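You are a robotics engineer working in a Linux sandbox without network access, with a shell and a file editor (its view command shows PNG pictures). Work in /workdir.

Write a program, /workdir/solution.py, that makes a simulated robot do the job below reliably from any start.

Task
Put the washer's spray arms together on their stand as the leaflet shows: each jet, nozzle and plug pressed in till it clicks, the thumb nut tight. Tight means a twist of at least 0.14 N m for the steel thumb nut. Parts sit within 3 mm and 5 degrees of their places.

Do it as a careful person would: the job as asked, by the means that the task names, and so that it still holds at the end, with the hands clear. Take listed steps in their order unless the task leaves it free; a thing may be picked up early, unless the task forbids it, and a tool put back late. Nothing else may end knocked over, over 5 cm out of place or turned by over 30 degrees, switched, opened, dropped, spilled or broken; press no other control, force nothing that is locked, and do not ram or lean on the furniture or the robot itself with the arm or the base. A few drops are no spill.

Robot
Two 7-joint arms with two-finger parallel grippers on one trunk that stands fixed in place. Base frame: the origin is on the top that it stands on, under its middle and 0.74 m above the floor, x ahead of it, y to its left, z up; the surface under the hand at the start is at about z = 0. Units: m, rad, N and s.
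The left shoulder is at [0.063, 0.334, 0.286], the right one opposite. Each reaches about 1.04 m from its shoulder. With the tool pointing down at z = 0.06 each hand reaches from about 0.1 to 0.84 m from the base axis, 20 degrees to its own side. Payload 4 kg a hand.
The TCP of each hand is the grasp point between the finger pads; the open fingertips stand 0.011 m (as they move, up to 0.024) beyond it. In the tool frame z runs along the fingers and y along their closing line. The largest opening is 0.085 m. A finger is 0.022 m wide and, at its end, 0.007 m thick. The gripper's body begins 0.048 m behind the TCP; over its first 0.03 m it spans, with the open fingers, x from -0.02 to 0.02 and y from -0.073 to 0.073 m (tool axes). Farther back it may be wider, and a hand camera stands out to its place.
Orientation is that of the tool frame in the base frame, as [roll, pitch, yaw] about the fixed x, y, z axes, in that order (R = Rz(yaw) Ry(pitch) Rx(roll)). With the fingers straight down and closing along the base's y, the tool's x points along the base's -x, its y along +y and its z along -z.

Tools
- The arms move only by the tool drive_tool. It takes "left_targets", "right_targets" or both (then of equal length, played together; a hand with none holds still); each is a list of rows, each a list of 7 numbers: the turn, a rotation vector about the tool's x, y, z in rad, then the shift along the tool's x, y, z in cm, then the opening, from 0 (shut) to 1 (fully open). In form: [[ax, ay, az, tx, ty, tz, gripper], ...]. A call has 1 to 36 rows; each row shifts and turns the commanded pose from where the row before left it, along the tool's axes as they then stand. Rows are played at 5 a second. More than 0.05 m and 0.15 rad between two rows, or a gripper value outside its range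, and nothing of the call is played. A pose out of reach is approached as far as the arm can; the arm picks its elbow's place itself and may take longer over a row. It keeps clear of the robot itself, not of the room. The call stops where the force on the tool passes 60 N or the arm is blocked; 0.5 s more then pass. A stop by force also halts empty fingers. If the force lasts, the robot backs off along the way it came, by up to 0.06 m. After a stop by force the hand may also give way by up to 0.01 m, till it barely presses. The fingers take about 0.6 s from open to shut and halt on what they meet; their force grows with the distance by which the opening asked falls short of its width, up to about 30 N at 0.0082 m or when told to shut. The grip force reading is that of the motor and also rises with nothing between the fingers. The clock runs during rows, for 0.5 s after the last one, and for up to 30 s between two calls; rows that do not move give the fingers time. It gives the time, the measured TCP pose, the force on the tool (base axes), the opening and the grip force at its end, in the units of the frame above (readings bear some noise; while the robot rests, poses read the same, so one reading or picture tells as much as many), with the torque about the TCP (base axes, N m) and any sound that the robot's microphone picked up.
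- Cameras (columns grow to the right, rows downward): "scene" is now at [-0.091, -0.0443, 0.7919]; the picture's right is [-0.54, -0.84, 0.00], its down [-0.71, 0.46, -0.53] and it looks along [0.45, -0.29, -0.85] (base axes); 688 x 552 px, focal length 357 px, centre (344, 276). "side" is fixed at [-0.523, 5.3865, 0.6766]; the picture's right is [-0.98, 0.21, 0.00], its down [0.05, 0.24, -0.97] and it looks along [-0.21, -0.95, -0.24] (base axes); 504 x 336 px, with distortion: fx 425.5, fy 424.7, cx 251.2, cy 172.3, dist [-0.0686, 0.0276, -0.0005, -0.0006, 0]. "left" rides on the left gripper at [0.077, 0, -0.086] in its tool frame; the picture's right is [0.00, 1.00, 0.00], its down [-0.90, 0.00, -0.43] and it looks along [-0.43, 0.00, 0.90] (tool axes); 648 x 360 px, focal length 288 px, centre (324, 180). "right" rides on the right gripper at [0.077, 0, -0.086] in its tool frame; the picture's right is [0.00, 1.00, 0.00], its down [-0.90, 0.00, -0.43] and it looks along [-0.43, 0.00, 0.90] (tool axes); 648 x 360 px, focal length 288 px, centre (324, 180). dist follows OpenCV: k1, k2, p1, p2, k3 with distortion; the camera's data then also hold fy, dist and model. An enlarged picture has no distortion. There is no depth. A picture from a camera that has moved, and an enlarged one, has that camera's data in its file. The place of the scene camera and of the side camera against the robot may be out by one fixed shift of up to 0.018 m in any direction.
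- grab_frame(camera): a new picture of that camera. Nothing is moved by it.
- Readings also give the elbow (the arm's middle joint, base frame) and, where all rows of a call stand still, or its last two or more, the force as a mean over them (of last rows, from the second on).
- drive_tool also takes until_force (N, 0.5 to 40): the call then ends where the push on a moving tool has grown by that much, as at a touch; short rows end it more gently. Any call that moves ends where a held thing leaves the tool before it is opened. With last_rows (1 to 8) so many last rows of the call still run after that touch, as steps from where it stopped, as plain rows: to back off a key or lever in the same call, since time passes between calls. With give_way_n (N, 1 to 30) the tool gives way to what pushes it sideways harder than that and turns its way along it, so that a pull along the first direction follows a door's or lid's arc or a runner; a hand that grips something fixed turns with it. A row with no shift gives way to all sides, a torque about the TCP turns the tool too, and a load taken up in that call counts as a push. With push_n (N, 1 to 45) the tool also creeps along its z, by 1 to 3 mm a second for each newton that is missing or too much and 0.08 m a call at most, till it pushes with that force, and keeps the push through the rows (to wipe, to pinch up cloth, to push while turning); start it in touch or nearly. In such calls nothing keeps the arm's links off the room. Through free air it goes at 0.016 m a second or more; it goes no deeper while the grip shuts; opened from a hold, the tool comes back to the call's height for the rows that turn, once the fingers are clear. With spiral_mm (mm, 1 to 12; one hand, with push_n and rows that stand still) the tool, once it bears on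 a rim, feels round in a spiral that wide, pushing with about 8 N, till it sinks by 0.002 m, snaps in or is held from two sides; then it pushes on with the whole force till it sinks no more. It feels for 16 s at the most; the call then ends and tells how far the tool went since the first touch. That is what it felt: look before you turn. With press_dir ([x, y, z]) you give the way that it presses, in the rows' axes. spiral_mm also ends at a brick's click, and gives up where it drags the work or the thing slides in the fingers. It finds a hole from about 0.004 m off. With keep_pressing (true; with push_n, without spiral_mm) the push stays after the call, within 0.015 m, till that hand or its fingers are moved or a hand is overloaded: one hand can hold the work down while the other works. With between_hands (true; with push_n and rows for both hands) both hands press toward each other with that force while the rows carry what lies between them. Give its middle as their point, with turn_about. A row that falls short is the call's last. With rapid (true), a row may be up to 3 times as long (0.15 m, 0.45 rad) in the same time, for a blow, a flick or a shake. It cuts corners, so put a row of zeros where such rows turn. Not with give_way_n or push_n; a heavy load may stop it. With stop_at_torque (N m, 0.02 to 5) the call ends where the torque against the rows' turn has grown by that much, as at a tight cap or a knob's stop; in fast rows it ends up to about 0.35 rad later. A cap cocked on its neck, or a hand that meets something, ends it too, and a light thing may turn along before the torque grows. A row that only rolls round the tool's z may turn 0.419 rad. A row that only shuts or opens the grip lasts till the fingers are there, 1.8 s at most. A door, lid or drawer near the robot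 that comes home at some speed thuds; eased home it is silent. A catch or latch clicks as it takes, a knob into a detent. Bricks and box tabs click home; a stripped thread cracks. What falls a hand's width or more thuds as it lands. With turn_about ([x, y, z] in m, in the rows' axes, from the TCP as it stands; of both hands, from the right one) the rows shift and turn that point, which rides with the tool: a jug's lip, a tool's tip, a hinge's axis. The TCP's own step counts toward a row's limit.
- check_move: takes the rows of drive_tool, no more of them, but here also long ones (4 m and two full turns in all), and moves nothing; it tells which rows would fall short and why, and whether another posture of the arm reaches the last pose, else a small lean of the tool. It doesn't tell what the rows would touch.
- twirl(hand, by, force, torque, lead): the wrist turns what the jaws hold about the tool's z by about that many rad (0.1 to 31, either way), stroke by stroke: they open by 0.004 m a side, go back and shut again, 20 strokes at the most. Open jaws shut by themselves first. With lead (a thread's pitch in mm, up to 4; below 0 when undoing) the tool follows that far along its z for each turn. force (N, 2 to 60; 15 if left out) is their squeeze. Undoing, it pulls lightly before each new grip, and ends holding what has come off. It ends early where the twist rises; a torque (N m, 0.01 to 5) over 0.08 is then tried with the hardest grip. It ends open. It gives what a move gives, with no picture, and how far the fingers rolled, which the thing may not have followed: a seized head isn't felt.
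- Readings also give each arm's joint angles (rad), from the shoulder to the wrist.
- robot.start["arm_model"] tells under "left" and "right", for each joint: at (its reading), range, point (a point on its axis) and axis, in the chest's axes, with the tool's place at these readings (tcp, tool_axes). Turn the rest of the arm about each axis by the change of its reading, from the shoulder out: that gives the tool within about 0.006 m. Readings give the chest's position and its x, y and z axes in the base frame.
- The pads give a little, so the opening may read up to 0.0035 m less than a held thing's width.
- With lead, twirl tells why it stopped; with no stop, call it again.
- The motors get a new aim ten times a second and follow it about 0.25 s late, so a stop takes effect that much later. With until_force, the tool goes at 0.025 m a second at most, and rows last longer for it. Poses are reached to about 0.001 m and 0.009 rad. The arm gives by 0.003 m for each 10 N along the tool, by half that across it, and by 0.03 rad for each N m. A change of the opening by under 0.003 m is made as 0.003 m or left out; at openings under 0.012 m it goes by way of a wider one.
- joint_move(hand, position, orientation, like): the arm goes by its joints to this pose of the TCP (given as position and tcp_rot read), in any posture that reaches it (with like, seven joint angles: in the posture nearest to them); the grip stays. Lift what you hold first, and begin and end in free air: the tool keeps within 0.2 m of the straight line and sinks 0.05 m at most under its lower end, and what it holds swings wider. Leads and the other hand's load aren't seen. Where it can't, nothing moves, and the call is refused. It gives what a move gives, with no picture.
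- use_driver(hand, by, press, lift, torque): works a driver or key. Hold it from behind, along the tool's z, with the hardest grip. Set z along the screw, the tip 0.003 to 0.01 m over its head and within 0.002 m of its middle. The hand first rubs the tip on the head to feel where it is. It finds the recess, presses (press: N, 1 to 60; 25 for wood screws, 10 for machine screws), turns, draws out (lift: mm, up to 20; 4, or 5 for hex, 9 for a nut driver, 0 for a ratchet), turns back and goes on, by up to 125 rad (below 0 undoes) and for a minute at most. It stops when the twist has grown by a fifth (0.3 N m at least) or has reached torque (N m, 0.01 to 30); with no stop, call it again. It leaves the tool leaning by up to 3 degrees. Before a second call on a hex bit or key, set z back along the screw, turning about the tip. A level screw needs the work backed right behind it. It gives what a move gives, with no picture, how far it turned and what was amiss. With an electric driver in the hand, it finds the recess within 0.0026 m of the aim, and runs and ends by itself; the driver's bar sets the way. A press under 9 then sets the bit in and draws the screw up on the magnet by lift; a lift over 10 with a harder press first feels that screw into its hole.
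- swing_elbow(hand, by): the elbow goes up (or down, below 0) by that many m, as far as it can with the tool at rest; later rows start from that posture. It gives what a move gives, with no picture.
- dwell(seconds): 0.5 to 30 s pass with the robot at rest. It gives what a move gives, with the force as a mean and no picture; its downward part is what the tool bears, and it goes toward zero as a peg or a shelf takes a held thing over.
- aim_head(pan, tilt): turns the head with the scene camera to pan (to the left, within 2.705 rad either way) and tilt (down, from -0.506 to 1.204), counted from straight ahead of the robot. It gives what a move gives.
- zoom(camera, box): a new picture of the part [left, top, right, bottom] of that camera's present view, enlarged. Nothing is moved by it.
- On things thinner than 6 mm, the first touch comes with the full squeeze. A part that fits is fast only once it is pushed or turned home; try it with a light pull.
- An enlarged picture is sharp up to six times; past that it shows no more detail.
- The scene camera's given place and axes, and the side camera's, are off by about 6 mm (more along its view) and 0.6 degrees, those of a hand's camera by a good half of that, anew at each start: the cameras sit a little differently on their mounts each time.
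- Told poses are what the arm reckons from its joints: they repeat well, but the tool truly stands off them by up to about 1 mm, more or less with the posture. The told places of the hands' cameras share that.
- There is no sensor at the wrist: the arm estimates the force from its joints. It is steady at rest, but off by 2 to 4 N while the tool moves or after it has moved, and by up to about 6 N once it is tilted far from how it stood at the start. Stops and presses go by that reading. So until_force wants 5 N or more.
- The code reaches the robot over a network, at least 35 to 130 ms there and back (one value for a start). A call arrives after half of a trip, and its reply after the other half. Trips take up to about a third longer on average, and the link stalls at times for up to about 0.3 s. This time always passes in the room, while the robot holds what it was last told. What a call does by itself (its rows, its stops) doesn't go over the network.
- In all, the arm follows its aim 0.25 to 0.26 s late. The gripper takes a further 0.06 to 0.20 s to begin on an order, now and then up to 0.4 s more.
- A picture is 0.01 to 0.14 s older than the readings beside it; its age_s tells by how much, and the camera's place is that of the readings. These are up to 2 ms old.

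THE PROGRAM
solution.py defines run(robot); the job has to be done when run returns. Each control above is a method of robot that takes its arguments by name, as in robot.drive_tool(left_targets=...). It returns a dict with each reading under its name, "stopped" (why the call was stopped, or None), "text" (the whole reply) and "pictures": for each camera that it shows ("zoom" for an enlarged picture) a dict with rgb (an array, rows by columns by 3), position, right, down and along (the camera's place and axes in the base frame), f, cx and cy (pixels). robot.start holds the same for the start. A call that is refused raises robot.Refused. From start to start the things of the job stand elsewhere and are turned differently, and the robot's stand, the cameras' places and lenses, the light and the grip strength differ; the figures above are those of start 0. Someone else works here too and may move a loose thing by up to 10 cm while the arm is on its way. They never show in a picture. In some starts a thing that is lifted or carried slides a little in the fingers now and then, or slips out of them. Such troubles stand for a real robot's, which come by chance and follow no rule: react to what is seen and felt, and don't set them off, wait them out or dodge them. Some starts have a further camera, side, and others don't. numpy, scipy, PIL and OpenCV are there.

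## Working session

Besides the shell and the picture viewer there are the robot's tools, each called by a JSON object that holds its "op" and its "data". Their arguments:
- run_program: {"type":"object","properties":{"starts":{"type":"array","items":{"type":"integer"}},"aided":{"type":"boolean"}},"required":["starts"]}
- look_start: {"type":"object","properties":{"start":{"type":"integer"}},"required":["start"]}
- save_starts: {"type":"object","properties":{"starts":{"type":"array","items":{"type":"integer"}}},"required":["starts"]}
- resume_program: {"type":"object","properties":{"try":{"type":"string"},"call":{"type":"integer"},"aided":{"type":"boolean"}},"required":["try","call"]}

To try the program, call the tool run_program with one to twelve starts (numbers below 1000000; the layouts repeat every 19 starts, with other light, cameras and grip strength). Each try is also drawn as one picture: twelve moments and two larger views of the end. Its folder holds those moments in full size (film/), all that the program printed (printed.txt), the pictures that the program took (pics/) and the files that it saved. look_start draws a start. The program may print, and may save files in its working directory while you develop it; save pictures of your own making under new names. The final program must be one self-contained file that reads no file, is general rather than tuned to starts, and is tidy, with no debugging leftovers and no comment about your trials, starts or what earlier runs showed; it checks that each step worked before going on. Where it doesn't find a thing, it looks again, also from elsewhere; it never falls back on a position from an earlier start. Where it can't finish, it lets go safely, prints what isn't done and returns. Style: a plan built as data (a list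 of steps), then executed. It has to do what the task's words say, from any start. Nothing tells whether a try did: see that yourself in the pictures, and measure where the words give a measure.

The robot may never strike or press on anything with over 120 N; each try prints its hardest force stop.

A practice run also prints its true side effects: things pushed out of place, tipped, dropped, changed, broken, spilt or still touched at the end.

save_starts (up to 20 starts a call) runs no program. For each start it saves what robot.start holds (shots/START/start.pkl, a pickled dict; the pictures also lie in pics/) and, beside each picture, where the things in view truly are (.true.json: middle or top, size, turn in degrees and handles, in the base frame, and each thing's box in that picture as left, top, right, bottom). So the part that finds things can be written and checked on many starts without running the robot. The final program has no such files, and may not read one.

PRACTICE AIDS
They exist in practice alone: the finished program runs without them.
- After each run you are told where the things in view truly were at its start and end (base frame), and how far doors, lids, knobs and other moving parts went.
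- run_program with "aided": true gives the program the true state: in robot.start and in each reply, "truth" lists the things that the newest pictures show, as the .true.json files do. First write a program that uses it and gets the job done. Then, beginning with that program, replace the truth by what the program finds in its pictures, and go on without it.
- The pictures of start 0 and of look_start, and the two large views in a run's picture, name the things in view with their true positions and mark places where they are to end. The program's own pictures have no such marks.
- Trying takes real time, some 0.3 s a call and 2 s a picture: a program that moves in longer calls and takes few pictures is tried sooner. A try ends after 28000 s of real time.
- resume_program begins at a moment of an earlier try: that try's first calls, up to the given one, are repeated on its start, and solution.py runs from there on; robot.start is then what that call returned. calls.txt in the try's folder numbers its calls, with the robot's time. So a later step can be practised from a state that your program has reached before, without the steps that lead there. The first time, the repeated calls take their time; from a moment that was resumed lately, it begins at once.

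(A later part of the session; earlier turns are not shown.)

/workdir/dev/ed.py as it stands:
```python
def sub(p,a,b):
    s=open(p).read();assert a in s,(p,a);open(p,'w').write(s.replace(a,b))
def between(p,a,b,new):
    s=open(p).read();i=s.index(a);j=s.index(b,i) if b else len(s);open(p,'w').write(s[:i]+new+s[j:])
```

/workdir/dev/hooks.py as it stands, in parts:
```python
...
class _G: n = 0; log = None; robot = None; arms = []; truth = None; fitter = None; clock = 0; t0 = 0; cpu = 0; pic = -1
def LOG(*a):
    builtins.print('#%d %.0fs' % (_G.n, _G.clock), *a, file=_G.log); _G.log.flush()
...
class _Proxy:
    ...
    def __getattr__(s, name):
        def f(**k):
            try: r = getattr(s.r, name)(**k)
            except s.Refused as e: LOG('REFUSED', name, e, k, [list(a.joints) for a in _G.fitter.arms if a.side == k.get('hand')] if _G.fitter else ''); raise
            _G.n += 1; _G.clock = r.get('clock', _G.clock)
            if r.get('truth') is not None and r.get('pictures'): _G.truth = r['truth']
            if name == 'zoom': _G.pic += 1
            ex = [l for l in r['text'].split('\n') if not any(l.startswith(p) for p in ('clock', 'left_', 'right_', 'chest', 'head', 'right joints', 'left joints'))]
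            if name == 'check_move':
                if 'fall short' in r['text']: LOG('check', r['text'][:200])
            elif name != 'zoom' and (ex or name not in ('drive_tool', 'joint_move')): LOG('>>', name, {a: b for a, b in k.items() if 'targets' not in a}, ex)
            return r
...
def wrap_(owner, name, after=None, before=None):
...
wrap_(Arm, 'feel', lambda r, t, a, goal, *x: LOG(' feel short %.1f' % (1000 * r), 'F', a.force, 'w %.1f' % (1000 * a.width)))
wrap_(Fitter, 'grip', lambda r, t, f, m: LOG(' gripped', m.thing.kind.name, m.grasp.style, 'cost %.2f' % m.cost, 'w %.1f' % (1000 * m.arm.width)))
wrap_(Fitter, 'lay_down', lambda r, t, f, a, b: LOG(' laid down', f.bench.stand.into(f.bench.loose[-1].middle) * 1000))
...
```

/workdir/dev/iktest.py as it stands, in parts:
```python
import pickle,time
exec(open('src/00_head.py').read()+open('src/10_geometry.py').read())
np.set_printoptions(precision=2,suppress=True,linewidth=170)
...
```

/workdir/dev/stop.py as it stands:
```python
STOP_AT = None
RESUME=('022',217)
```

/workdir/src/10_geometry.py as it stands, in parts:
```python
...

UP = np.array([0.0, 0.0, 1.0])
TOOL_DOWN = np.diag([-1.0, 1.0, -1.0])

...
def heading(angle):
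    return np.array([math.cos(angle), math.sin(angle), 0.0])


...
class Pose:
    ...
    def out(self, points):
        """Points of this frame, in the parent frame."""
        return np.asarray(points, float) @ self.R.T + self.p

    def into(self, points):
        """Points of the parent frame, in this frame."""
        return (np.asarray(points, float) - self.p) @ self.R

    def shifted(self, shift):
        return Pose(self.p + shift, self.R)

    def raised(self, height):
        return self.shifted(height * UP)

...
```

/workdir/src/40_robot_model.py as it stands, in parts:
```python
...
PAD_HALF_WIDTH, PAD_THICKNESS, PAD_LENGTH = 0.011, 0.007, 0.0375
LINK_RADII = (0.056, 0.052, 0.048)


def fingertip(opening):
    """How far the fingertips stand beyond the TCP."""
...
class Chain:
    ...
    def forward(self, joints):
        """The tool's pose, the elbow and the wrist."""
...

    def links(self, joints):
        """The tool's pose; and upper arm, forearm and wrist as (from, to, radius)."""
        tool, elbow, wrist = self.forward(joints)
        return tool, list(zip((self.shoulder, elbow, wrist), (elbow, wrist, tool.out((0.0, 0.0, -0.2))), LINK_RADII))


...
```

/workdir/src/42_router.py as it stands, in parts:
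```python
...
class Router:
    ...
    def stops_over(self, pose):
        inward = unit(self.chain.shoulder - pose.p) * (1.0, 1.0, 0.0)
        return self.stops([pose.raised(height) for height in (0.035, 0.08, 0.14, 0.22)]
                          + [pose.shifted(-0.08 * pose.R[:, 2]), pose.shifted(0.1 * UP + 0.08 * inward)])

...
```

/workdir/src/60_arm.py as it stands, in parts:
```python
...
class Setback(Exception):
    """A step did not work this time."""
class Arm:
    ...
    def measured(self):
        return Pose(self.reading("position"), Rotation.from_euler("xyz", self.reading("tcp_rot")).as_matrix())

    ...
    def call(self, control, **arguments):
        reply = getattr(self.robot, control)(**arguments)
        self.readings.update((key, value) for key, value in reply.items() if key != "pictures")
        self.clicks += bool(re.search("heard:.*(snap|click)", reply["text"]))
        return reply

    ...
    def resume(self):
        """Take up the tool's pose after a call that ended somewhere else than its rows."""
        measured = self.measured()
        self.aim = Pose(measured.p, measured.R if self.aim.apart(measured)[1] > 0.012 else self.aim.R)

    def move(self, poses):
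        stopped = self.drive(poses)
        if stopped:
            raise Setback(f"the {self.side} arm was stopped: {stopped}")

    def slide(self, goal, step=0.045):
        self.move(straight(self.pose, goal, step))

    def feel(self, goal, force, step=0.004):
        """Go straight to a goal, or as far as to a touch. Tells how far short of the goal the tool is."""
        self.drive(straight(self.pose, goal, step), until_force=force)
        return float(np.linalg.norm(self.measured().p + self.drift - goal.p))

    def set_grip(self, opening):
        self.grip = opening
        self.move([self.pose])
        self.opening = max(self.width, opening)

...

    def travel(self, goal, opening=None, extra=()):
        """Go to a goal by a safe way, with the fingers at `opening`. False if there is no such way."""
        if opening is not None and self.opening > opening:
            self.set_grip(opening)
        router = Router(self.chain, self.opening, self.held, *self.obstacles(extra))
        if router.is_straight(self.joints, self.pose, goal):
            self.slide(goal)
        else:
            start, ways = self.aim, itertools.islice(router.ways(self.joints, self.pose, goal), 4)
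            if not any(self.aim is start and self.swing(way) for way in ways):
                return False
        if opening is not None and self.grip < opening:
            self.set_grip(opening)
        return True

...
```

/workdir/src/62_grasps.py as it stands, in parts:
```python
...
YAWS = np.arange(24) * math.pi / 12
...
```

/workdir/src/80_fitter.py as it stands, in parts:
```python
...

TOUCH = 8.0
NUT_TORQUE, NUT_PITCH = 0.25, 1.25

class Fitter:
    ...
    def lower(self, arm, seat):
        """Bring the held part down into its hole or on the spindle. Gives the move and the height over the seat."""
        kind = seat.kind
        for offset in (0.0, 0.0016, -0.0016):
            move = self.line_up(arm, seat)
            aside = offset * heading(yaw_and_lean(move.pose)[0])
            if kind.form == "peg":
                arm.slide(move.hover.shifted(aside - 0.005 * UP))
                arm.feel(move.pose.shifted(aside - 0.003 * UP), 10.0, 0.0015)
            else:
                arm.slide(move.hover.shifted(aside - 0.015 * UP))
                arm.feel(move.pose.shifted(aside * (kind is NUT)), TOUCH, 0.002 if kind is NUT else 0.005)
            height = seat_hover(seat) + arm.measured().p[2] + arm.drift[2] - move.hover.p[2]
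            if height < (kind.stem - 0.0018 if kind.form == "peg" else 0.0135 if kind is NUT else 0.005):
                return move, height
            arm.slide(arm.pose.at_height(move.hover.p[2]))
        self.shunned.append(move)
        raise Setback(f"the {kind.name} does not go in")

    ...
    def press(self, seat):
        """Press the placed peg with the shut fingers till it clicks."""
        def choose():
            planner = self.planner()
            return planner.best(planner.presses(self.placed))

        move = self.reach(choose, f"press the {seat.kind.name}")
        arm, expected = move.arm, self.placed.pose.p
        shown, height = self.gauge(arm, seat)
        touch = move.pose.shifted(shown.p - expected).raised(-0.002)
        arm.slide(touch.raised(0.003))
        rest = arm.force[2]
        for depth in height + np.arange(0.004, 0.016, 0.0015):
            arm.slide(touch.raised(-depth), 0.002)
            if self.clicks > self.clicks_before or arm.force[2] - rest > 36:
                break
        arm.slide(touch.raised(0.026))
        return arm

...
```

```bash
cd /workdir && cat dev/ed.py && cat src/70_scout.py && cat src/54_detect.py
```

```text
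def sub(p,a,b):
    s=open(p).read();assert a in s,(p,a);open(p,'w').write(s.replace(a,b))
def between(p,a,b,new):
    s=open(p).read();i=s.index(a);j=s.index(b,i) if b else len(s);open(p,'w').write(s[:i]+new+s[j:])
# ---------------------------------------------------------------- looking round

SURVEY_BOXES = ((0, 0, 396, 220), (252, 0, 648, 220))


class Scout:
    """Takes the hands' cameras over the bench, and notes what they show."""

    def __init__(self, bench, arms):
        self.bench, self.arms = bench, arms
        self.kinds = KINDS

    def outlooks(self, arms, points, height, twist):
        """Poses in which a camera looks down from a height, each with its arm and the points that it would show."""
        pitch = height / 3.6
        targets = np.unique(np.round(points[:, :2] / pitch), axis=0) * pitch
        fixed = self.bench.furniture() + [arm.foot for arm in self.arms]
        for arm in arms:
            for_hand, for_links = arm.obstacles(other_at=arm.other.home)
            for target, yaw in itertools.product(targets, twist + np.arange(8) * math.pi / 4):
                axes = tool_axes(yaw, 0.27)
                pose = Pose((*(target - 0.06 * height * heading(yaw)[:2]), height) - axes @ CAMERA_MOUNT.p, axes)
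                if arm.ease(pose, for_links) > 0.3 and hand_gap(pose, arm.opening, for_hand) > 0.02:
                    eye, (u, v) = pose.out(CAMERA_MOUNT.p), arm.frame_pixels(pose, points).T
                    shown = (np.abs(u - FRAME[0] / 2) < 260) & (v > 22) & (v < 198)
                    if shown.any():
                        shown[shown] = ~Solids(fixed + arm.link_solids(pose)).hide(eye, points[shown], 0.012)
                        yield arm, pose, shown

    def views_of(self, points, height, twist=0.0, least=0.008, arms=None):
        """Go from outlook to outlook, the most telling first, till the points are seen; yields the views of each."""
        outlooks, unseen = list(self.outlooks(arms or self.arms, points, height, twist)), np.ones(len(points), bool)

        def worth(outlook):
            arm, pose, shown = outlook
            distance, angle = arm.pose.apart(pose)
            return np.sum(shown & unseen) / (1 + 0.4 * distance + 0.08 * angle + 0.3 * (not arm.other.is_parked))

        while outlooks:
            outlooks.sort(key=worth)
            arm, pose, shown = outlooks.pop()
            if np.sum(shown & unseen) <= least * len(points):
                return
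            arm.take_turn()
            if not arm.travel(pose):
                outlooks = [o for o in outlooks if o[0] is not arm or not o[1].is_near(pose, 0.15, 0.4)]
                continue
            if not arm.is_calibrated and not arm.held:
                arm.calibrate()
            if arm.is_calibrated:
                unseen &= ~shown
                yield [arm.look(box) for box in SURVEY_BOXES]

    def area(self, low=WORK_AREA[0], high=WORK_AREA[1], cell=0.04):
        """Points spread over a part of the work place, but for those under the furniture."""
        points = self.bench.stand.out(Chart(np.add(low, cell / 2), high, cell).points(0.01).reshape(-1, 3))
        solids = Solids(self.bench.furniture() + [arm.foot for arm in self.arms])
        return points[(solids.distances(points).min(0) > 0) & self.bench.holds(points)]

    def place_stand(self):
        """Measure the stand with a hand's camera. Tells whether that worked."""
        bench = self.bench
        for twist in (0.0, 0.4):
            for views in self.views_of(self.area(-PLATE_HALF, PLATE_HALF), 0.43, twist):
                starts = scan(STAND, [bench.stand], views, (0.036, 0.036, 0), 0.003, count=3)
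                stand = best_fit(STAND, starts, views, freedom((0.01, 0.01, 0.0002), (0.0003, 0.0003, 0.03)))
                if stand.support > 0.3 and stand.seen > 0.6:
                    bench.stand = flat_pose(*stand.pose.p[:2], stand.pose.yaw)
                    return True
        return False

    def take_in(self, views, focus=None):
        for view in views:
            Survey(view, self.bench).take_in(self.kinds, focus)

    def survey(self, wanted):
        """Look over the work place; its rim only if parts are still missing."""
        for low, high in ((WORK_AREA[0] + 0.09, WORK_AREA[1] - 0.11), WORK_AREA):
            for views in self.views_of(self.area(low, high), 0.45, least=0.025):
                self.take_in(views)
            if all(len(self.bench.of_kind(kind)) >= wanted.count(kind) for kind in wanted):
                return

    def calibrate(self):
        """See to it that the camera of each arm is calibrated, over the bench."""
        for arm in self.arms:
            if not arm.is_calibrated:
                self.take_in(next(self.views_of(self.area(), 0.36, arms=[arm]), []))

    def search(self, kind, count=1, near=None):
        """Look round a place, or else everywhere, from other sides and closer by, till so many loose parts of a kind
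        are known."""
        rounds = [(self.area(), 0.42, 0.4), (self.area(cell=0.03), 0.28, 0.0), (self.area(cell=0.03), 0.33, 0.4)]
        if near is not None:
            middle = self.bench.stand.into(near)[:2]
            rounds = [(self.area(middle - 0.14, middle + 0.14, 0.02), 0.36, 0.0)]
        for points, height, twist in rounds:
            for views in self.views_of(points, height, twist):
                self.take_in(views)
                if len(self.bench.of_kind(kind)) >= count:
                    return
# ---------------------------------------------------------------- finding things in pictures

HUES = {"red": (-60, -12), "orange": (-16, 17), "yellow": (5, 50), "green": (75, 145), "blue": (160, 215)}
NEW_MERIT, KNOWN_MERIT = 0.47, 0.33


def plate_places(view):
    """The likeliest places of the stand's grey-blue plate in a picture of the head's camera, with their scores."""
    chart = Chart((0.1, -0.9), (0.8, 0.9), 0.004)
    pixels = view.pixels(chart.points(PLATE_TOP))
    colours, inside = view.sample(view.log, pixels), view.holds(pixels)
    if not inside.any():
        return []
    bright, warm, _ = shades(colours - np.median(colours[inside], 0))
    plate = np.clip((-warm - 0.06) / 0.1, 0, 1) * (bright < 0.05) * (bright > -1.0) * (warm > -0.6) * inside
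    beyond = (np.abs(np.stack(np.indices((91, 91)), -1) - 45) * chart.cell - PLATE_HALF).max(-1)
    within, around = beyond < 0, (beyond > 0.004) & (beyond < 0.03)
    kernel = within / within.sum() - around / around.sum()
    scores = cv2.filter2D(plate.astype(np.float32), -1, kernel.astype(np.float32), borderType=cv2.BORDER_CONSTANT)
    return [(score, chart.place(cell[::-1], 0.0)) for score, cell in peaks(scores, 30, 0.2)[:2]]


def find_bench(view):
    """The bench round the stand and the leaflet that a view of the head's camera shows, or None."""
    for _, place in plate_places(view):
        starts = scan(STAND, [flat_pose(*place[:2], a) for a in (-0.06, 0, 0.06)], [view], (0.03, 0.03, 0), 0.003, count=3)
        stand = best_fit(STAND, starts, [view], freedom((0.01, 0.01, 0.006), (0.008, 0.008, 0.02)), reaches=(4, 3, 2))
        poses = [stand.pose * flat_pose(0.19, 0, a) for a in np.linspace(-0.2, 0.2, 9)]
        starts = scan(LEAFLET, poses, [view], (0.08, 0.12, 0), 0.005, count=5)
        leaflet = best_fit(LEAFLET, starts, [view], freedom((0.01, 0.01, 0.002), (0.005, 0.01, 0.04)), reaches=(4, 3, 2))
        if min(stand.support, leaflet.support) > 0.45 and min(stand.seen, leaflet.seen) > 0.4:
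            behind = stand.pose.inverse() * leaflet.pose
            return Bench(flat_pose(*stand.pose.p[:2], stand.pose.yaw), flat_pose(*behind.p[:2], behind.yaw))
    return None


def camera_mount(pictures):
    """Where a hand's camera truly sits, from pictures of the finger pads, each with its opening."""
    sights = [(pad_shape(opening), View(picture, CAMERA_MOUNT)) for picture, opening in pictures]
    starts = scan(sights[0][0], [Pose()], [sights[0][1]], (0.012, 0.012, 0.012), 0.0015, count=3)
    fits = [fit(sights, Pose(), freedom([0.005] * 3, [0.007] * 3), None, start, (12, 8, 4, 3, 2)) for start in starts]
    best = max(fits, key=lambda result: result.support)
    return best.pose.inverse() * CAMERA_MOUNT, best.support


def peaks(image, radius, least):
    """The local maxima of an image over `least`, highest first, as (value, (column, row))."""
    is_top = (image >= ndimage.maximum_filter(image, 2 * round(radius) + 1)) & (image > least)
    labels, count = ndimage.label(is_top)
    found = [(float(image[round(v), round(u)]), np.array([u, v]))
             for v, u in ndimage.center_of_mass(is_top, labels, range(1, count + 1))]
    return sorted(found, key=lambda entry: -entry[0])


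class Survey:
    """One view of the bench, read for the parts that lie in it."""

    def __init__(self, view, bench):
        self.view, self.bench, self.masks = view, bench, {}
        self.fixed = moved(STAND.solids[1:], bench.stand) + solids_of(bench.fitted)
        self.known = self.fixed + bench.furniture() + view.screen.members
        ground = view.on_plane(np.stack(np.indices((view.height, view.width))[::-1], -1), 0.0)
        self.is_clear = bench.holds(ground) & ~ndimage.binary_dilation(view.cover(self.known), iterations=2)
        self.scale = 1 / view.pixel_size(ground[view.height // 2, view.width // 2])
        table = self.is_clear & ~view.cover(bench.shelves())
        self.table_share = table.mean()
        white = np.median(view.log[table if self.table_share > 0.05 else np.ones_like(table)], 0)
        self.bright, warm, green = shades(view.log - white)
        self.hue, self.strength = np.degrees(np.arctan2(1.15 * green, warm)), np.hypot(1.15 * green, warm)

    def darkness(self, size):
        """By how much each pixel is darker than what lies round it within `size`."""
        across = 2 * round(size * self.scale / 2) + 1
        return cv2.morphologyEx(self.bright, cv2.MORPH_BLACKHAT, np.ones((across, across), np.uint8))

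    def hue_between(self, low, high):
        return (self.hue - low) % 360 < high - low

    def mask(self, colour):
        if colour not in self.masks:
            self.masks[colour] = self.pixels_of(colour)
        return self.masks[colour]

    def pixels_of(self, colour):
        if colour == "black":
            return (self.strength < 0.45) & ((self.darkness(0.06) > 0.55) | (self.bright < -1.2))
        if colour == "wood":
            return (self.strength > 0.2) & (self.strength < 0.8) & self.hue_between(5, 55) & (self.bright > -0.95)
        return (self.strength > 0.45) & self.hue_between(*HUES[colour])

    def blobs(self, colour, size):
        """The pixels round which a colour gathers."""
        share = cv2.GaussianBlur((self.mask(colour) & self.is_clear).astype(np.float32), (0, 0), size * self.scale)
        return [pixel for _, pixel in peaks(share, 1.6 * size * self.scale, 0.3)[:10]]

    def holes(self):
        """The pixels of small dark spots."""
        dark = cv2.GaussianBlur(self.darkness(0.02) * (self.strength < 0.9), (0, 0), 0.002 * self.scale)
        return [pixel for _, pixel in peaks(dark * self.is_clear, 0.008 * self.scale, 0.25)[:60]]

    def colour_match(self, thing):
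        """How well a thing's outline is filled by its colour, and no more than that, from 0 to 1."""
        if thing.kind.colour in ("steel", "grey"):
            body = self.view.cover(thing.solids()) & self.is_clear
            return float(np.mean(self.strength[body] < 0.33)) if body.any() else 0.0
        body, mask = self.view.cover(thing.solids()), self.mask(thing.kind.colour)
        outside = ndimage.distance_transform_edt(~body) / self.scale
        inside, around = body & self.is_clear, (outside > 0.002) & (outside < 0.006) & self.is_clear
        if not inside.any() or not around.any():
            return 0.0
        return min(1.0, mask[inside].mean() / (0.85 if thing.kind.form == "peg" else 0.7)) * (1 - mask[around].mean())

    def judge(self, kind, starts):
        """The thing of this kind that fits best from one of these poses, with its merit."""
        result = best_fit(kind.shape, starts, [self.view], lying_freedom(kind), Solids(self.known), (4, 3, 2))
        thing = Thing(kind, result.pose)
        thing.merit = result.support * self.colour_match(thing) * min(1.0, result.seen / (0.55 if kind.form == "bar" else 0.8))
        return thing

    def small_part(self, kind, pixel, height):
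        """The best reading of a blob as a washer or peg: upright, on its head or on its side."""
        tried = []
        for level, point in self.bench.levels_along(self.view, pixel, height):
            postures = [[UP] if kind.form == "washer" else [-UP]]
            if kind.form == "peg" or kind is SLEEVE:
                postures.append([heading(a) for a in np.arange(24 if kind.form == "peg" else 12) * math.pi / 12])
            for axes in postures:
                poses = [resting(kind, point, axis, level) for axis in axes]
                reach = 0.6 * kind.radius
                tried.append(self.judge(kind, scan(kind.shape, poses, [self.view], (reach, reach, 0), 0.0012, count=2)))
        return max(tried, key=lambda thing: thing.merit)

    def bar(self, kind, holes):
        """The bar whose row of holes lies best on the dark spots, or None."""
        spots = np.array([self.view.on_plane(pixel, kind.height) for pixel in holes]).reshape(-1, 3)
        places, found = np.array(kind.holes + [0.0]), []
        for a, b in itertools.combinations(spots, 2):
            gap = np.linalg.norm(b - a)
            for first in places[np.abs(places[None] - places[:, None] - gap).min(1) < 0.003] if gap > 0.025 else ():
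                row = a + (places - first)[:, None] * (b - a) / gap
                misses = np.linalg.norm(row[:, None] - spots, axis=2).min(1)
                if np.sum(misses < 0.004) >= 3:
                    pose = flat_pose(*row[-1, :2], math.atan2(b[1] - a[1], b[0] - a[0]))
                    found.append((np.maximum(1 - misses / 0.008, 0).sum(), pose))
        starts = []
        for _, pose in sorted(found, key=lambda entry: -entry[0]):
            if len(starts) < 4 and all(np.linalg.norm(pose.p - start.p) > 0.01 for start in starts):
                starts.append(pose)
        return max((self.judge(kind, [start]) for start in starts), key=lambda thing: thing.merit, default=None)

    def sightings(self, kind, holes):
        if kind.form == "bar":
            return [thing for thing in [self.bar(kind, holes)] if thing]
        if kind is NUT:
            bars = [thing for thing in self.bench.loose if thing.kind.form == "bar"]
            drilled = self.view.cover(self.bench.boards + solids_of(bars))
            return [self.small_part(kind, pixel, kind.height) for pixel in holes
                    if not drilled[round(pixel[1]), round(pixel[0])]]
        size = (0.55 if kind.form == "peg" else 0.75) * kind.radius
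        return [self.small_part(kind, pixel, kind.height / 2) for pixel in self.blobs(kind.colour, size)]

    def is_in_view(self, thing):
        others = Solids(self.known + solids_of(known for known in self.bench.loose if known is not thing))
        share = visible_edges(thing.kind.shape, thing.pose, self.view, others)[-1]
        return share > (0.6 if thing.kind.form == "bar" else 0.85)

    def take_in(self, kinds, focus=None):
        """Note the boards and the parts of these kinds, in place of the focus and of all that should be in view."""
        bench, holes = self.bench, self.holes()
        if self.table_share > 0.3:
            bench.note_boards(self.view, self.mask("wood"), self.is_clear)
        for kind in kinds:
            expected = [thing for thing in bench.of_kind(kind) if thing is focus or self.is_in_view(thing)]
            bench.loose = [thing for thing in bench.loose if thing not in expected]
            found = [thing for thing in self.sightings(kind, holes) if thing.merit > NEW_MERIT]
            again = [self.judge(kind, [thing.pose.raised(bench.level_under(thing) - thing.foot)]) for thing in expected]
            for thing in found + [thing for thing in again if thing.merit > KNOWN_MERIT]:
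                if bench.holds(thing.middle) and not thing.sinks_into(self.fixed):
                    bench.note(thing)


def lying_freedom(kind):
    """How far the pose of a part that rests on the bench may be off a first guess."""
    return freedom((0.004, 0.004, 0.0006), (0.004, 0.004, {"washer": 0.03, "bar": 0.03, "peg": 0.2}[kind.form]))
```

```bash
cd /workdir && cat src/52_bench.py src/34_fit.py dev/mock.py dev/mockpatch.py
```

```text
# ---------------------------------------------------------------- what is known of the bench

WORK_AREA = np.array([(-0.45, -0.62), (0.4, 0.64)])
BOARD_TOP = 0.014


class Bench:
    """The stand; the leaflet and the work place, given in the stand's frame; and the parts, loose or fitted."""

    def __init__(self, stand, leaflet):
        self.stand, self.leaflet = stand, leaflet
        self.boards, self.loose, self.fitted = [], [], []
        self.chart = Chart(stand.p[:2] + WORK_AREA[0], stand.p[:2] + WORK_AREA[1], 0.003)
        self.wood = np.zeros(self.chart.shape, bool)

    def holds(self, points, border=0.0):
        local = self.stand.into(points)[..., :2]
        return np.all((local > WORK_AREA[0] + border) & (local < WORK_AREA[1] - border), axis=-1)

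    def furniture(self):
        """The walls, the next work place, the robot's mast and the leaflet."""
        stand = self.stand
        solids = [block(stand, (0.41, -1.0, 0.0), (0.6, 2.0, 1.5), 0.015),
                  block(stand, (-1.0, -0.8, 0.0), (0.6, -0.635, 1.5), 0.015),
                  block(stand, (0.1, 0.68, 0.0), (0.41, 1.6, 0.27), 0.015),
                  block(stand, (-0.45, 0.68, 0.0), (0.1, 1.6, 0.06), 0.015),
                  drum(Pose(), 0.062, 0.0, 0.1, 0.008),
                  block(Pose(), (-0.12, -0.045, 0.1), (0.045, 0.045, 0.9), 0.015)]
        return solids + moved(LEAFLET.solids, stand * self.leaflet, 0.009)

    def solids(self):
        plate, *uprights = moved(STAND.solids, self.stand)
        return (self.furniture() + self.boards + [plate] + moved(uprights, Pose(), 0.001)
                + solids_of(self.loose, 0.001) + solids_of(self.fitted))

    def shelves(self):
        """The level faces that a part may lie on, as boxes, the highest first."""
        boxes = moved(STAND.solids[:1], self.stand) + self.boards
        boxes += [thing.solids()[-1] for thing in self.loose + self.fitted if thing.kind.form == "bar"]
        return sorted(boxes, key=lambda shelf: -shelf.pose.p[2] - shelf.half[2])

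    def levels_along(self, view, pixel, height):
        """Each level on which a thing may rest that shows at a pixel with a point `height` over its foot,
        with that point."""
        found = []
        for shelf in self.shelves():
            level = shelf.pose.p[2] + shelf.half[2]
            point = view.on_plane(pixel, level + height)
            if level + height < view.eye.p[2] and np.all(np.abs(shelf.pose.into(point)[:2]) < shelf.half[:2]):
                found.append((level, point))
                if level < 0.03:
                    return found
        return found + [(0.0, view.on_plane(pixel, height))]

    def level_under(self, thing):
        for shelf in self.shelves():
            level = shelf.pose.p[2] + shelf.half[2]
            if level < thing.middle[2] and np.all(np.abs(shelf.pose.into(thing.middle)[:2]) < shelf.half[:2]):
                return level
        return 0.0

    def note_boards(self, view, is_wood, is_clear):
        """Add a view's wooden pixels to the chart, and box in each wooden patch."""
        points = np.concatenate([self.chart.points(0.002), self.chart.points(BOARD_TOP)])
        seen, wood = (np.minimum(*np.split(view.sample(np.float32(mask), view.pixels(points), cv2.BORDER_CONSTANT), 2))
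                      for mask in (is_clear, is_wood))
        is_steep = unit(view.eye.p - self.chart.points(0.0))[..., 2] > 0.65
        self.wood = np.where(is_steep & (seen > 0.99), wood > 0.3, self.wood)
        patches = ndimage.binary_opening(ndimage.binary_closing(self.wood), iterations=2)
        labels, count = ndimage.label(patches)
        self.boards = []
        for label in range(1, count + 1):
            cells = np.argwhere(labels == label)
            if len(cells) * self.chart.cell ** 2 > 0.0015:
                (x, y), sides, angle = cv2.minAreaRect(self.chart.place(cells, 0.0)[:, :2].astype(np.float32))
                half = np.array(sides) / 2 + self.chart.cell / 2
                frame = flat_pose(x, y, math.radians(angle))
                self.boards.append(block(frame, (*-half, 0.0), (*half, BOARD_TOP), 0.001))

    def note(self, thing):
        """Take in a sighting: of things that claim the same room, a bar stays, or else the better seen one."""
        def rank(one):
            return one.kind.form == "bar", one.merit

        rivals = [known for known in self.loose
                  if known.kind is thing.kind and thing.kind.form == "bar" or known.overlaps(thing)]
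        if all(rank(thing) > rank(rival) for rival in rivals):
            self.loose = [known for known in self.loose if known not in rivals] + [thing]

    def of_kind(self, kind):
        return [thing for thing in self.loose if thing.kind is kind]
# ---------------------------------------------------------------- fitting shapes to pictures

SIZE_DOUBT = 0.007

Fit = namedtuple("Fit", "pose support seen state")


def freedom(shift, rotation=(0.0, 0.0, 0.0), axes=np.eye(3)):
    """How far a pose may be off along and about three axes, as the columns of a matrix of twists."""
    twists = np.zeros((6, 6))
    twists[:3, :3], twists[3:, 3:] = axes * shift, axes * rotation
    return twists


def twisted(pose, twist):
    return Pose(pose.p + twist[:3], turn(twist[3:]) @ pose.R)


def visible_edges(shape, pose, view, screen):
    """The edge points in a view: their places, pixels, normals in the picture and weights; and the share in view."""
    points, tangents, weights = shape.edges(pose.into(view.eye.p))
    points = pose.out(points)
    pixels = view.pixels(points)
    runs = view.pixels(points + 0.0005 * tangents @ pose.R.T) - pixels
    keep = view.holds(pixels, 3.0) & (view.eye.into(points)[:, 2] > 0.02)
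    for solids in (view.screen, screen):
        if solids is not None and keep.any():
            keep[keep] = ~solids.hide(view.eye.p, points[keep] + 0.001 * unit(view.eye.p - points[keep]))
    lengths = np.linalg.norm(runs, axis=1) * np.maximum(view.eye.into(points)[:, 2], 0.02) / view.f / 0.0005
    weights = weights * np.minimum(lengths, 1.0)
    normals = unit(runs[keep])[:, ::-1] * (1.0, -1.0)
    return points[keep], pixels[keep], normals, weights[keep], weights[keep].sum() / (weights.sum() + 1e-9)


def edge_candidates(view, pixels, normals, reach):
    """Offsets along each normal at which the colour changes sharply, and how much each counts (0 to 1)."""
    offsets = np.arange(-reach - 2.0, reach + 3.0)
    middles = pixels[:, None] + offsets[:, None] * normals[:, None]
    along = normals[:, None, ::-1] * (1.0, -1.0)
    profiles = sum(view.sample(view.smooth, middles + k * along) for k in (-1.5, 0.0, 1.5)) / 3
    slopes = np.linalg.norm(profiles[:, 2:] - profiles[:, :-2], axis=2) / 2
    before, here, after = slopes[:, :-2], slopes[:, 1:-1], slopes[:, 2:]
    is_peak = (here >= before) & (here > after)
    places = offsets[2:-2] + 0.5 * (before - after) / np.minimum(before - 2 * here + after, -1e-6) * is_peak
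    strengths = here ** 4 / (here ** 4 + view.faint ** 4) * is_peak
    return places, strengths * np.sqrt(here / (ndimage.maximum_filter1d(here, 9, axis=1) + 1e-6))


def fit(sights, pose, twists, screen=None, start=None, reaches=(8, 4, 3, 2)):
    """The pose near `pose` in which the shapes lie best on their views' edges; `sights` pairs shapes and views.
    Also tells the share of the edges that were found, the share that was in view and how much of each twist it took."""
    now = start or pose
    state = np.linalg.lstsq(twists, np.concatenate([now.p - pose.p, turn_of(now.R @ pose.R.T)]), rcond=None)[0]
    for reach in reaches:
        rows, seen = [], 0.0
        for shape, view in sights:
            points, pixels, normals, weights, share = visible_edges(shape, now, view, screen)
            seen = max(seen, share)
            if len(points) < 4:
                continue
            motions = twists[:3].T[:, None] + np.cross(twists[3:].T[:, None], points - now.p)
            slopes = np.einsum("kni,ni->nk", view.pixels(points + 0.01 * motions) - pixels, normals) / 0.01
            noise = math.hypot(0.4, 0.00006 / view.pixel_size(points.mean(0)))
            rows.append((slopes, *edge_candidates(view, pixels, normals, reach), weights,
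                         np.full(len(points), noise), np.full(len(points), 1 / (1 + weights.sum() / 60))))
        if not rows:
            return Fit(now, 0.0, 0.0, state)
        slopes, places, strengths, weights, noise, thinning = (np.concatenate(column) for column in zip(*rows))
        step, every = np.zeros(len(state)), np.arange(len(slopes))
        for width in np.geomspace(0.6 * reach, 0.3 * reach, 4):
            misses = places - (slopes @ step)[:, None]
            merits = strengths * np.exp(-0.5 * (misses / np.maximum(width, 1.5 * noise)[:, None]) ** 2)
            best = merits.argmax(1)
            trust = merits[every, best] * weights * thinning / noise ** 2
            knowledge = slopes.T @ (slopes * trust[:, None]) + np.eye(len(state))
            step = np.linalg.solve(knowledge, slopes.T @ (trust * places[every, best]) - state)
        state += step
        now = twisted(pose, twists @ state)
    support = float(merits[every, best] @ weights / weights.sum())
    return Fit(now, support, seen, state)


def lattice(reach, step, axes=np.eye(3)):
    """Shifts on a grid that reaches so far along each of three axes."""
    ticks_along = [step * np.arange(-math.floor(r / step + 0.5), math.floor(r / step + 0.5) + 1) for r in reach]
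    return np.stack(np.meshgrid(*ticks_along), -1).reshape(-1, 3) @ axes.T


def scan(shape, poses, views, reach, step, screen=None, axes=np.eye(3), count=1):
    """The few of the poses, each shifted over a grid, whose edges agree best with the views', best first."""
    shifts, found = lattice(reach, step, axes), []
    for pose in poses:
        scores, total = np.zeros(len(shifts)), 1e-9
        for view in views:
            points, _, normals, weights, _ = visible_edges(shape, pose, view, screen)
            if len(points) < 4:
                continue
            stride = math.ceil(len(points) / 200)
            points, normals, weights = points[::stride], normals[::stride], stride * weights[::stride]
            field, scale = view.edge_field(step / view.pixel_size(points.mean(0)))
            pixels = (view.pixels(points + shifts[:, None]) + 0.5) * scale - 0.5
            doubled = np.column_stack([normals[:, 0] ** 2 - normals[:, 1] ** 2, 2 * normals[:, 0] * normals[:, 1]])
            scores += np.einsum("kni,ni->k", view.sample(field, pixels, cv2.BORDER_CONSTANT), doubled * weights[:, None])
            total += weights.sum()
        for _ in range(count):
            best = scores.argmax()
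            found.append((scores[best] / total, pose.shifted(shifts[best])))
            scores[np.linalg.norm(shifts - shifts[best], axis=1) < 2.5 * step] = -1e9
    return [pose for _, pose in sorted(found, key=lambda entry: -entry[0])[:count]]


def best_fit(shape, starts, views, twists, screen=None, reaches=(6, 4, 3, 2), prior=None):
    """The best supported of the fits from several starts; each is its own prior unless one is given.
    How large a shape looks tells little of its distance, so a shift along the line of sight is fitted and left out."""
    sights, fits = [(shape, view) for view in views], []
    for start in starts:
        blur = np.concatenate([SIZE_DOUBT * (start.p - views[0].eye.p), np.zeros(3)])
        result = fit(sights, prior or start, np.column_stack([twists, blur]), screen, start, reaches)
        fits.append(result._replace(pose=result.pose.shifted(-blur[:3] * result.state[-1])))
    return max(fits, key=lambda result: result.support * min(result.seen, 0.5))
"""Planner test: kinematic mock robot, perfect perception. usage: mock.py run-name..."""
exec(open('/workdir/dev/env.py').read())
import os,builtins
class Mock:
    class Refused(Exception): pass
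    def __init__(s,arms):
        s.arms={a.side:a for a in arms};s.q={a.side:a.joints for a in arms};s.cmd={a.side:a.aim for a in arms};s.w={a.side:a.width for a in arms};s.block={a.side:0 for a in arms};s.clock=0;s.start={};s.snap=False
    def play(s,side,rows):
        p=s.cmd[side];c=s.arms[side].chain
        for r in rows:
            p=p*Pose(np.array(r[3:6])/100,turn(r[:3]));q=c.posture(p)
            if c.slack(q)<-.2: return None,None
        return q,p
    def joint_move(s,hand,position,orientation,like):
        s.clock+=.8+2.85*abs(s.q[hand]-like).max();s.q[hand]=np.array(like);s.cmd[hand]=Pose(position,Rotation.from_euler('xyz',orientation).as_matrix());return s.reply()
    def reply(s,text=''):
        r=dict(stopped=None,text=text,clock=s.clock)
        for k in s.q: r.update({k+'_position':s.cmd[k].p,k+'_tcp_rot':Rotation.from_matrix(s.cmd[k].R).as_euler('xyz'),k+'_joint angles':s.q[k],k+'_gripper_width':s.w[k]})
        return r
    def drive_tool(s,left_targets=None,right_targets=None,**k):
        side='left' if left_targets else 'right';rows=left_targets or right_targets
        for r in rows: assert np.linalg.norm(r[:3])<=.15 and np.linalg.norm(r[3:6])<=5,r
        q,p=s.play(side,rows);s.clock+=.2*len(rows)+.6
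        if q is None: return s.reply('out of reach')
        s.q[side],s.cmd[side]=q,p;want=rows[-1][6]*WIDEST
        if want>s.w[side]+1e-6 and abs(s.w[side]-s.block[side])<1e-6: s.block[side]=0
        s.w[side]=max(want,s.block[side])
        return s.reply('heard: snap' if s.snap else '')
    def check_move(s,left_targets=None,right_targets=None):
        return s.reply('fall short' if s.play('left' if left_targets else 'right',left_targets or right_targets)[0] is None else '')
    def twirl(s,**k): r=s.reply('tight');r['stopped']='tight';return r
exec(open('/workdir/dev/mockpatch.py').read())
for name in sys.argv[1:]:
    scout=next(states(name,['surveyed']))['scout'];arms=scout.arms;M=Mock(arms);scout=Scout(scout.bench,arms)
    for a in arms: a.chain.sense=np.sign(a.chain.axes[0,2]);a.chain.shoulder=np.array([*a.chain.points[0,:2],a.chain.points[1,2]]);a.is_calibrated=True;a.robot=M;a.drift=np.zeros(3);a.clicks=0
    f=Fitter(scout.bench,arms,scout);T0=time.time();N=dict(stage=0,setback=0);print('==',name)
    assemble(f)
    print('==',name,'fitted',len(f.bench.fitted),N,'clock %.0f cpu %.0f'%(M.clock,time.time()-T0),flush=True)
VERBOSE=os.environ.get('V')
def pose_txt(p): y,l=yaw_and_lean(p);return 'yaw %.0f lean %.0f'%(math.degrees(y),math.degrees(l))
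class _V: screen=None
Arm.look=lambda s,box:_V()
def _ti(s,views,focus=None):
    if focus: s.bench.loose[s.bench.loose.index(focus)]=Thing(focus.kind,focus.pose)
Scout.take_in=_ti
measure_hold=lambda arm,view:Fit(arm.held.pose,1,1,None)
measure_seat=lambda b,v,seat:Fit(seat.pose,1,1,None)
def measure_seated(b,v,seat,most):
    h=0 if seat.kind.form!='peg' or M.snap else f.placed.pose.p[2]-seat.pose.p[2];M.snap=seat.kind.form=='peg' and not M.snap;return Fit(seat.pose.raised(h),1,1,None),h
_g=Fitter.grip
def _grip(s,m):
    M.block[m.arm.side]=m.grasp.width
    if VERBOSE: print('  grip',m.thing.kind.name,m.arm.side,s.bench.stand.into(m.thing.middle)[:2],pose_txt(m.pose),m.grasp.style,'cost %.2f'%m.cost,'t %.0f'%(time.time()-T0))
    return _g(s,m)
Fitter.grip=_grip
_l=Fitter.lay_down
def _ld(s,*a):
    _l(s,*a);N['stage']+=1
    if VERBOSE: print('    laid at',s.bench.stand.into(s.bench.loose[-1].middle)[:2],'t %.0f'%(time.time()-T0))
Fitter.lay_down=_ld
_u=Fitter.line_up
def _lu(s,arm,seat):
    m=_u(s,arm,seat)
    if VERBOSE: print('    seat',s.bench.stand.into(seat.pose.p)[:2],pose_txt(m.pose),'cost %.2f'%m.cost,'depth %.1f'%(1000*(seat.kind.stem-((m.pose*arm.held.pose).p-seat.pose.p)[2])))
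    return m
Fitter.line_up=_lu
_a=Fitter.approach
def _ap(s,m,*a):
    r=_a(s,m,*a)
    if not r: print('    no route',m.arm.side,m.hover.p,pose_txt(m.hover),'from',m.arm.pose.p,pose_txt(m.arm.pose),m.arm.joints)
    return r
Fitter.approach=_ap
```

```bash
cd /workdir && python3 - <<'P'
exec(open('dev/ed.py').read())
sub('src/40_robot_model.py',"LINK_RADII = (0.056, 0.052, 0.048)\n","LINK_RADII = (0.056, 0.052, 0.048)\nJOINT_STIFFNESS = np.array([1100.0] * 4 + [500.0] * 3)\nTOOL_GIVE = np.diag([0.00015, 0.00015, 0.0003])\n")
sub('src/40_robot_model.py','''    def links(self, joints):''','''    def give(self, joints, point):
        """How far a point of the tool yields to a force, as a matrix in m for each N."""
        tool = self.forward(joints)[0]
        levers = 1000 * np.array([self.forward(joints + step)[0].out(point) - tool.out(point) for step in np.eye(7) / 1000])
        return levers.T @ (levers / JOINT_STIFFNESS[:, None]) + tool.R @ TOOL_GIVE @ tool.R.T

    def links(self, joints):''')
between('src/60_arm.py','    def set_grip(self, opening):','    def travel(self','''    def bear_down(self, point, depth, force):
        """Push a point of the tool straight down, step by step, till it has sunk by `depth`, meets `force` or
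        something clicks. What the arm yields sideways under the load is made up for."""
        start, top, rest, clicks = self.pose, self.measured().out(point)[2], self.force, self.clicks
        give, down, aside = self.chain.give(self.joints, point), 0.0, np.zeros(3)
        while down < depth + 1.5 * force * give[2, 2]:
            load, left = self.force - rest, depth - top + self.measured().out(point)[2]
            if left < 0.0003 or load[2] > force or self.clicks > clicks:
                break
            if load[2] > 3:
                aside += 0.5 * give @ (load - np.clip(load, -1.0, 1.0)) * LEVEL if False else 0.5 * give @ ((load - np.clip(load, -1.0, 1.0)) * LEVEL)
            down += min(left, 0.0008) + 1.5 * give[2, 2] * (load[2] > 1.5)
            self.slide(start.shifted((aside - give[:, 2] * max(load[2], 0.0)) * LEVEL - down * UP))

    def set_grip(self, opening):
        self.grip = opening
        self.move([self.pose])
        self.opening = max(self.width, opening)

    def swing(self, way):
        """Go by the joints from stop to stop, in shorter legs where one is refused. Tells whether the tool arrived."""
        stops = way[::-1]
        while stops:
            pose, joints = stops.pop()
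            aim = pose.shifted(-self.drift)
            try:
                reply = self.call("joint_move", hand=self.side, position=aim.p.tolist(), like=joints.tolist(),
                                  orientation=Rotation.from_matrix(aim.R).as_euler("xyz").tolist())
            except self.robot.Refused:
                if np.abs(joints - self.joints).max() < 0.6:
                    return False
                halfway = (joints + self.joints) / 2
                stops += [(pose, joints), (self.chain.forward(halfway)[0], halfway)]
                continue
            self.aim = aim
            if reply["stopped"]:
                self.resume()
                raise Setback(f"the {self.side} arm was stopped: {reply['stopped']}")
        return True

''')
sub('src/60_arm.py',"0.5 * give @ (load - np.clip(load, -1.0, 1.0)) * LEVEL if False else ","")
sub('src/10_geometry.py',"UP = np.array([0.0, 0.0, 1.0])\n","UP, LEVEL = np.array([0.0, 0.0, 1.0]), np.array([1.0, 1.0, 0.0])\n")
sub('src/42_router.py',"* (1.0, 1.0, 0.0)","* LEVEL")
sub('src/80_fitter.py','''                arm.slide(move.hover.shifted(aside - 0.005 * UP))
                arm.feel(move.pose.shifted(aside - 0.003 * UP), 10.0, 0.0015)
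''','''                arm.slide(move.hover.shifted(aside - 0.007 * UP), 0.002)
                arm.bear_down(arm.held.pose.out((0.0, 0.0, -kind.stem)), 0.0045, 7.0)
''')
between('src/80_fitter.py','        arm.slide(touch.raised(0.003))','        arm.slide(touch.raised(0.026))','''        arm.slide(touch.raised(0.002), 0.006)
        arm.bear_down(move.pose.into(move.watch[0]), height + 0.007, PRESS)
        pressed = arm.pose
        for radius in (0.002, 0.0035):
            if self.clicks == self.clicks_before:
                arm.move([pressed.shifted(radius * heading(angle)) for angle in YAWS[::3]] + [pressed])
''')
sub('src/80_fitter.py',"TOUCH = 8.0\n","TOUCH, PRESS = 8.0, 27.0\n")
sub('dev/hooks.py',"wrap_(Fitter, 'grip'",'''def _bd0(a, point, *x): _G.trace = []; _G.tip = (a, point, a.measured().out(point), a.force)
def _bd1(r, t, a, *x): LOG(' bear', a.side, 'give', a.chain.give(a.joints, x[0])[:, 2] * 1e4, ' '.join(_G.trace)); _G.tip = None
def _sl(r, t, a, *x):
    if getattr(_G, 'tip', None):
        d = (a.measured().out(_G.tip[1]) - _G.tip[2]) * 1000; F = a.force - _G.tip[3]
        _G.trace.append('%.1f:%.0f' % (-d[2], F[2]) + ('(%.1f,%.1f)' % tuple(d[:2]) if np.hypot(*d[:2]) > .8 else '') + ('[%.0f,%.0f]' % tuple(F[:2]) if np.hypot(*F[:2]) > 2 else ''))
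wrap_(Arm, 'bear_down', _bd1, _bd0); wrap_(Arm, 'slide', _sl)
wrap_(Fitter, 'grip\'''')
sub('dev/hooks.py',"LOG('REFUSED', name, e, k, [list(a.joints) for a in _G.fitter.arms if a.side == k.get('hand')] if _G.fitter else '')","LOG('REFUSED', name, e)")
P
grep -n "bear_down" -A16 src/60_arm.py | head -20; dev/build.sh dev/hooks.py dev/stop.py
```

```text
169:    def bear_down(self, point, depth, force):
170-        """Push a point of the tool straight down, step by step, till it has sunk by `depth`, meets `force` or
171-        something clicks. What the arm yields sideways under the load is made up for."""
172-        start, top, rest, clicks = self.pose, self.measured().out(point)[2], self.force, self.clicks
173-        give, down, aside = self.chain.give(self.joints, point), 0.0, np.zeros(3)
174-        while down < depth + 1.5 * force * give[2, 2]:
175-            load, left = self.force - rest, depth - top + self.measured().out(point)[2]
176-            if left < 0.0003 or load[2] > force or self.clicks > clicks:
177-                break
178-            if load[2] > 3:
179-                aside += 0.5 * give @ ((load - np.clip(load, -1.0, 1.0)) * LEVEL)
180-            down += min(left, 0.0008) + 1.5 * give[2, 2] * (load[2] > 1.5)
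181-            self.slide(start.shifted((aside - give[:, 2] * max(load[2], 0.0)) * LEVEL - down * UP))
182-
183-    def set_grip(self, opening):
184-        self.grip = opening
185-        self.move([self.pose])
```

{"op": "resume_program", "data": {"try": "022_start0", "call": 217, "aided": true}}

```text
start 0: the program ran to its end; ended at 2943 s after 1090 calls; force stops 0; side effects: none; picture: runs/030_start0/film.png
truly, at the start (base frame, m): bearing ring middle [0.367, 0.009, 0.005], turned -168.0 degrees; wide wash arm middle [0.34, -0.239, 0.012], turned 12.0 degrees; spacer sleeve middle [0.504, -0.488, 0.011], turned 62.0 degrees; narrow rinse arm middle [0.13, -0.498, 0.008], turned 141.0 degrees; brass bush middle [0.397, -0.88, 0.004], turned -20.0 degrees; steel thumb nut middle [0.605, -0.815, 0.008], turned 159.0 degrees; red rinse nozzle middle [0.3, -0.622, 0.007], turned -102.0 degrees; red rinse nozzle middle [0.419, -0.417, 0.013], turned 101.0 degrees; red rinse nozzle middle [0.364, -0.627, 0.007], turned -66.0 degrees; red rinse nozzle middle [0.202, -0.824, 0.007], turned 100.0 degrees; blue wash jet middle [0.469, -0.112, 0.009], turned -151.0 degrees; blue wash jet middle [0.355, -0.381, 0.015], turned -18.0 degrees; blue wash jet middle [0.511, 0.023, 0.009], turned -102.0 degrees; blue wash jet middle [0.517, -0.112, 0.009], turned -55.0 degrees; orange wash jet middle [0.158, -0.127, 0.009], turned -36.0 degrees; orange wash jet middle [0.202, -0.346, 0.009], turned 114.0 degrees
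truly, at the end (base frame, m): wide wash arm middle [0.374, -0.451, 0.046], turned -90.0 degrees; spacer sleeve middle [0.504, -0.488, 0.011], turned 62.0 degrees; narrow rinse arm middle [0.13, -0.498, 0.008], turned 141.0 degrees; steel thumb nut middle [0.605, -0.815, 0.008], turned 159.0 degrees; red rinse nozzle middle [0.3, -0.622, 0.007], turned -102.0 degrees; red rinse nozzle middle [0.382, -0.644, 0.007], turned 151.0 degrees; red rinse nozzle middle [0.463, -0.644, 0.007], turned 150.0 degrees; blue wash jet middle [0.373, -0.36, 0.055], turned 53.0 degrees; blue wash jet middle [0.374, -0.396, 0.055], turned -49.0 degrees; blue wash jet middle [0.375, -0.541, 0.055], turned -122.0 degrees; blue wash jet middle [0.375, -0.506, 0.055], turned -62.0 degrees; orange wash jet middle [0.373, -0.329, 0.055], turned 12.0 degrees; orange wash jet middle [0.375, -0.572, 0.055], turned 110.0 degrees; black end plug middle [0.373, -0.297, 0.054], turned 58.0 degrees; black end plug middle [0.374, -0.61, 0.059], turned -85.0 degrees; new strainer middle [0.244, 0.72, 0.009], turned -90.0 degrees
#283 the blue jet is not home
#567 the black end plug is not home
#590 the black end plug is not home
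#673 the black end plug is not in its place
#837 no black end plug is to be seen
#992 no black end plug is to be seen
#1147 no black end plug is to be seen
#1302 no black end plug is to be seen
```

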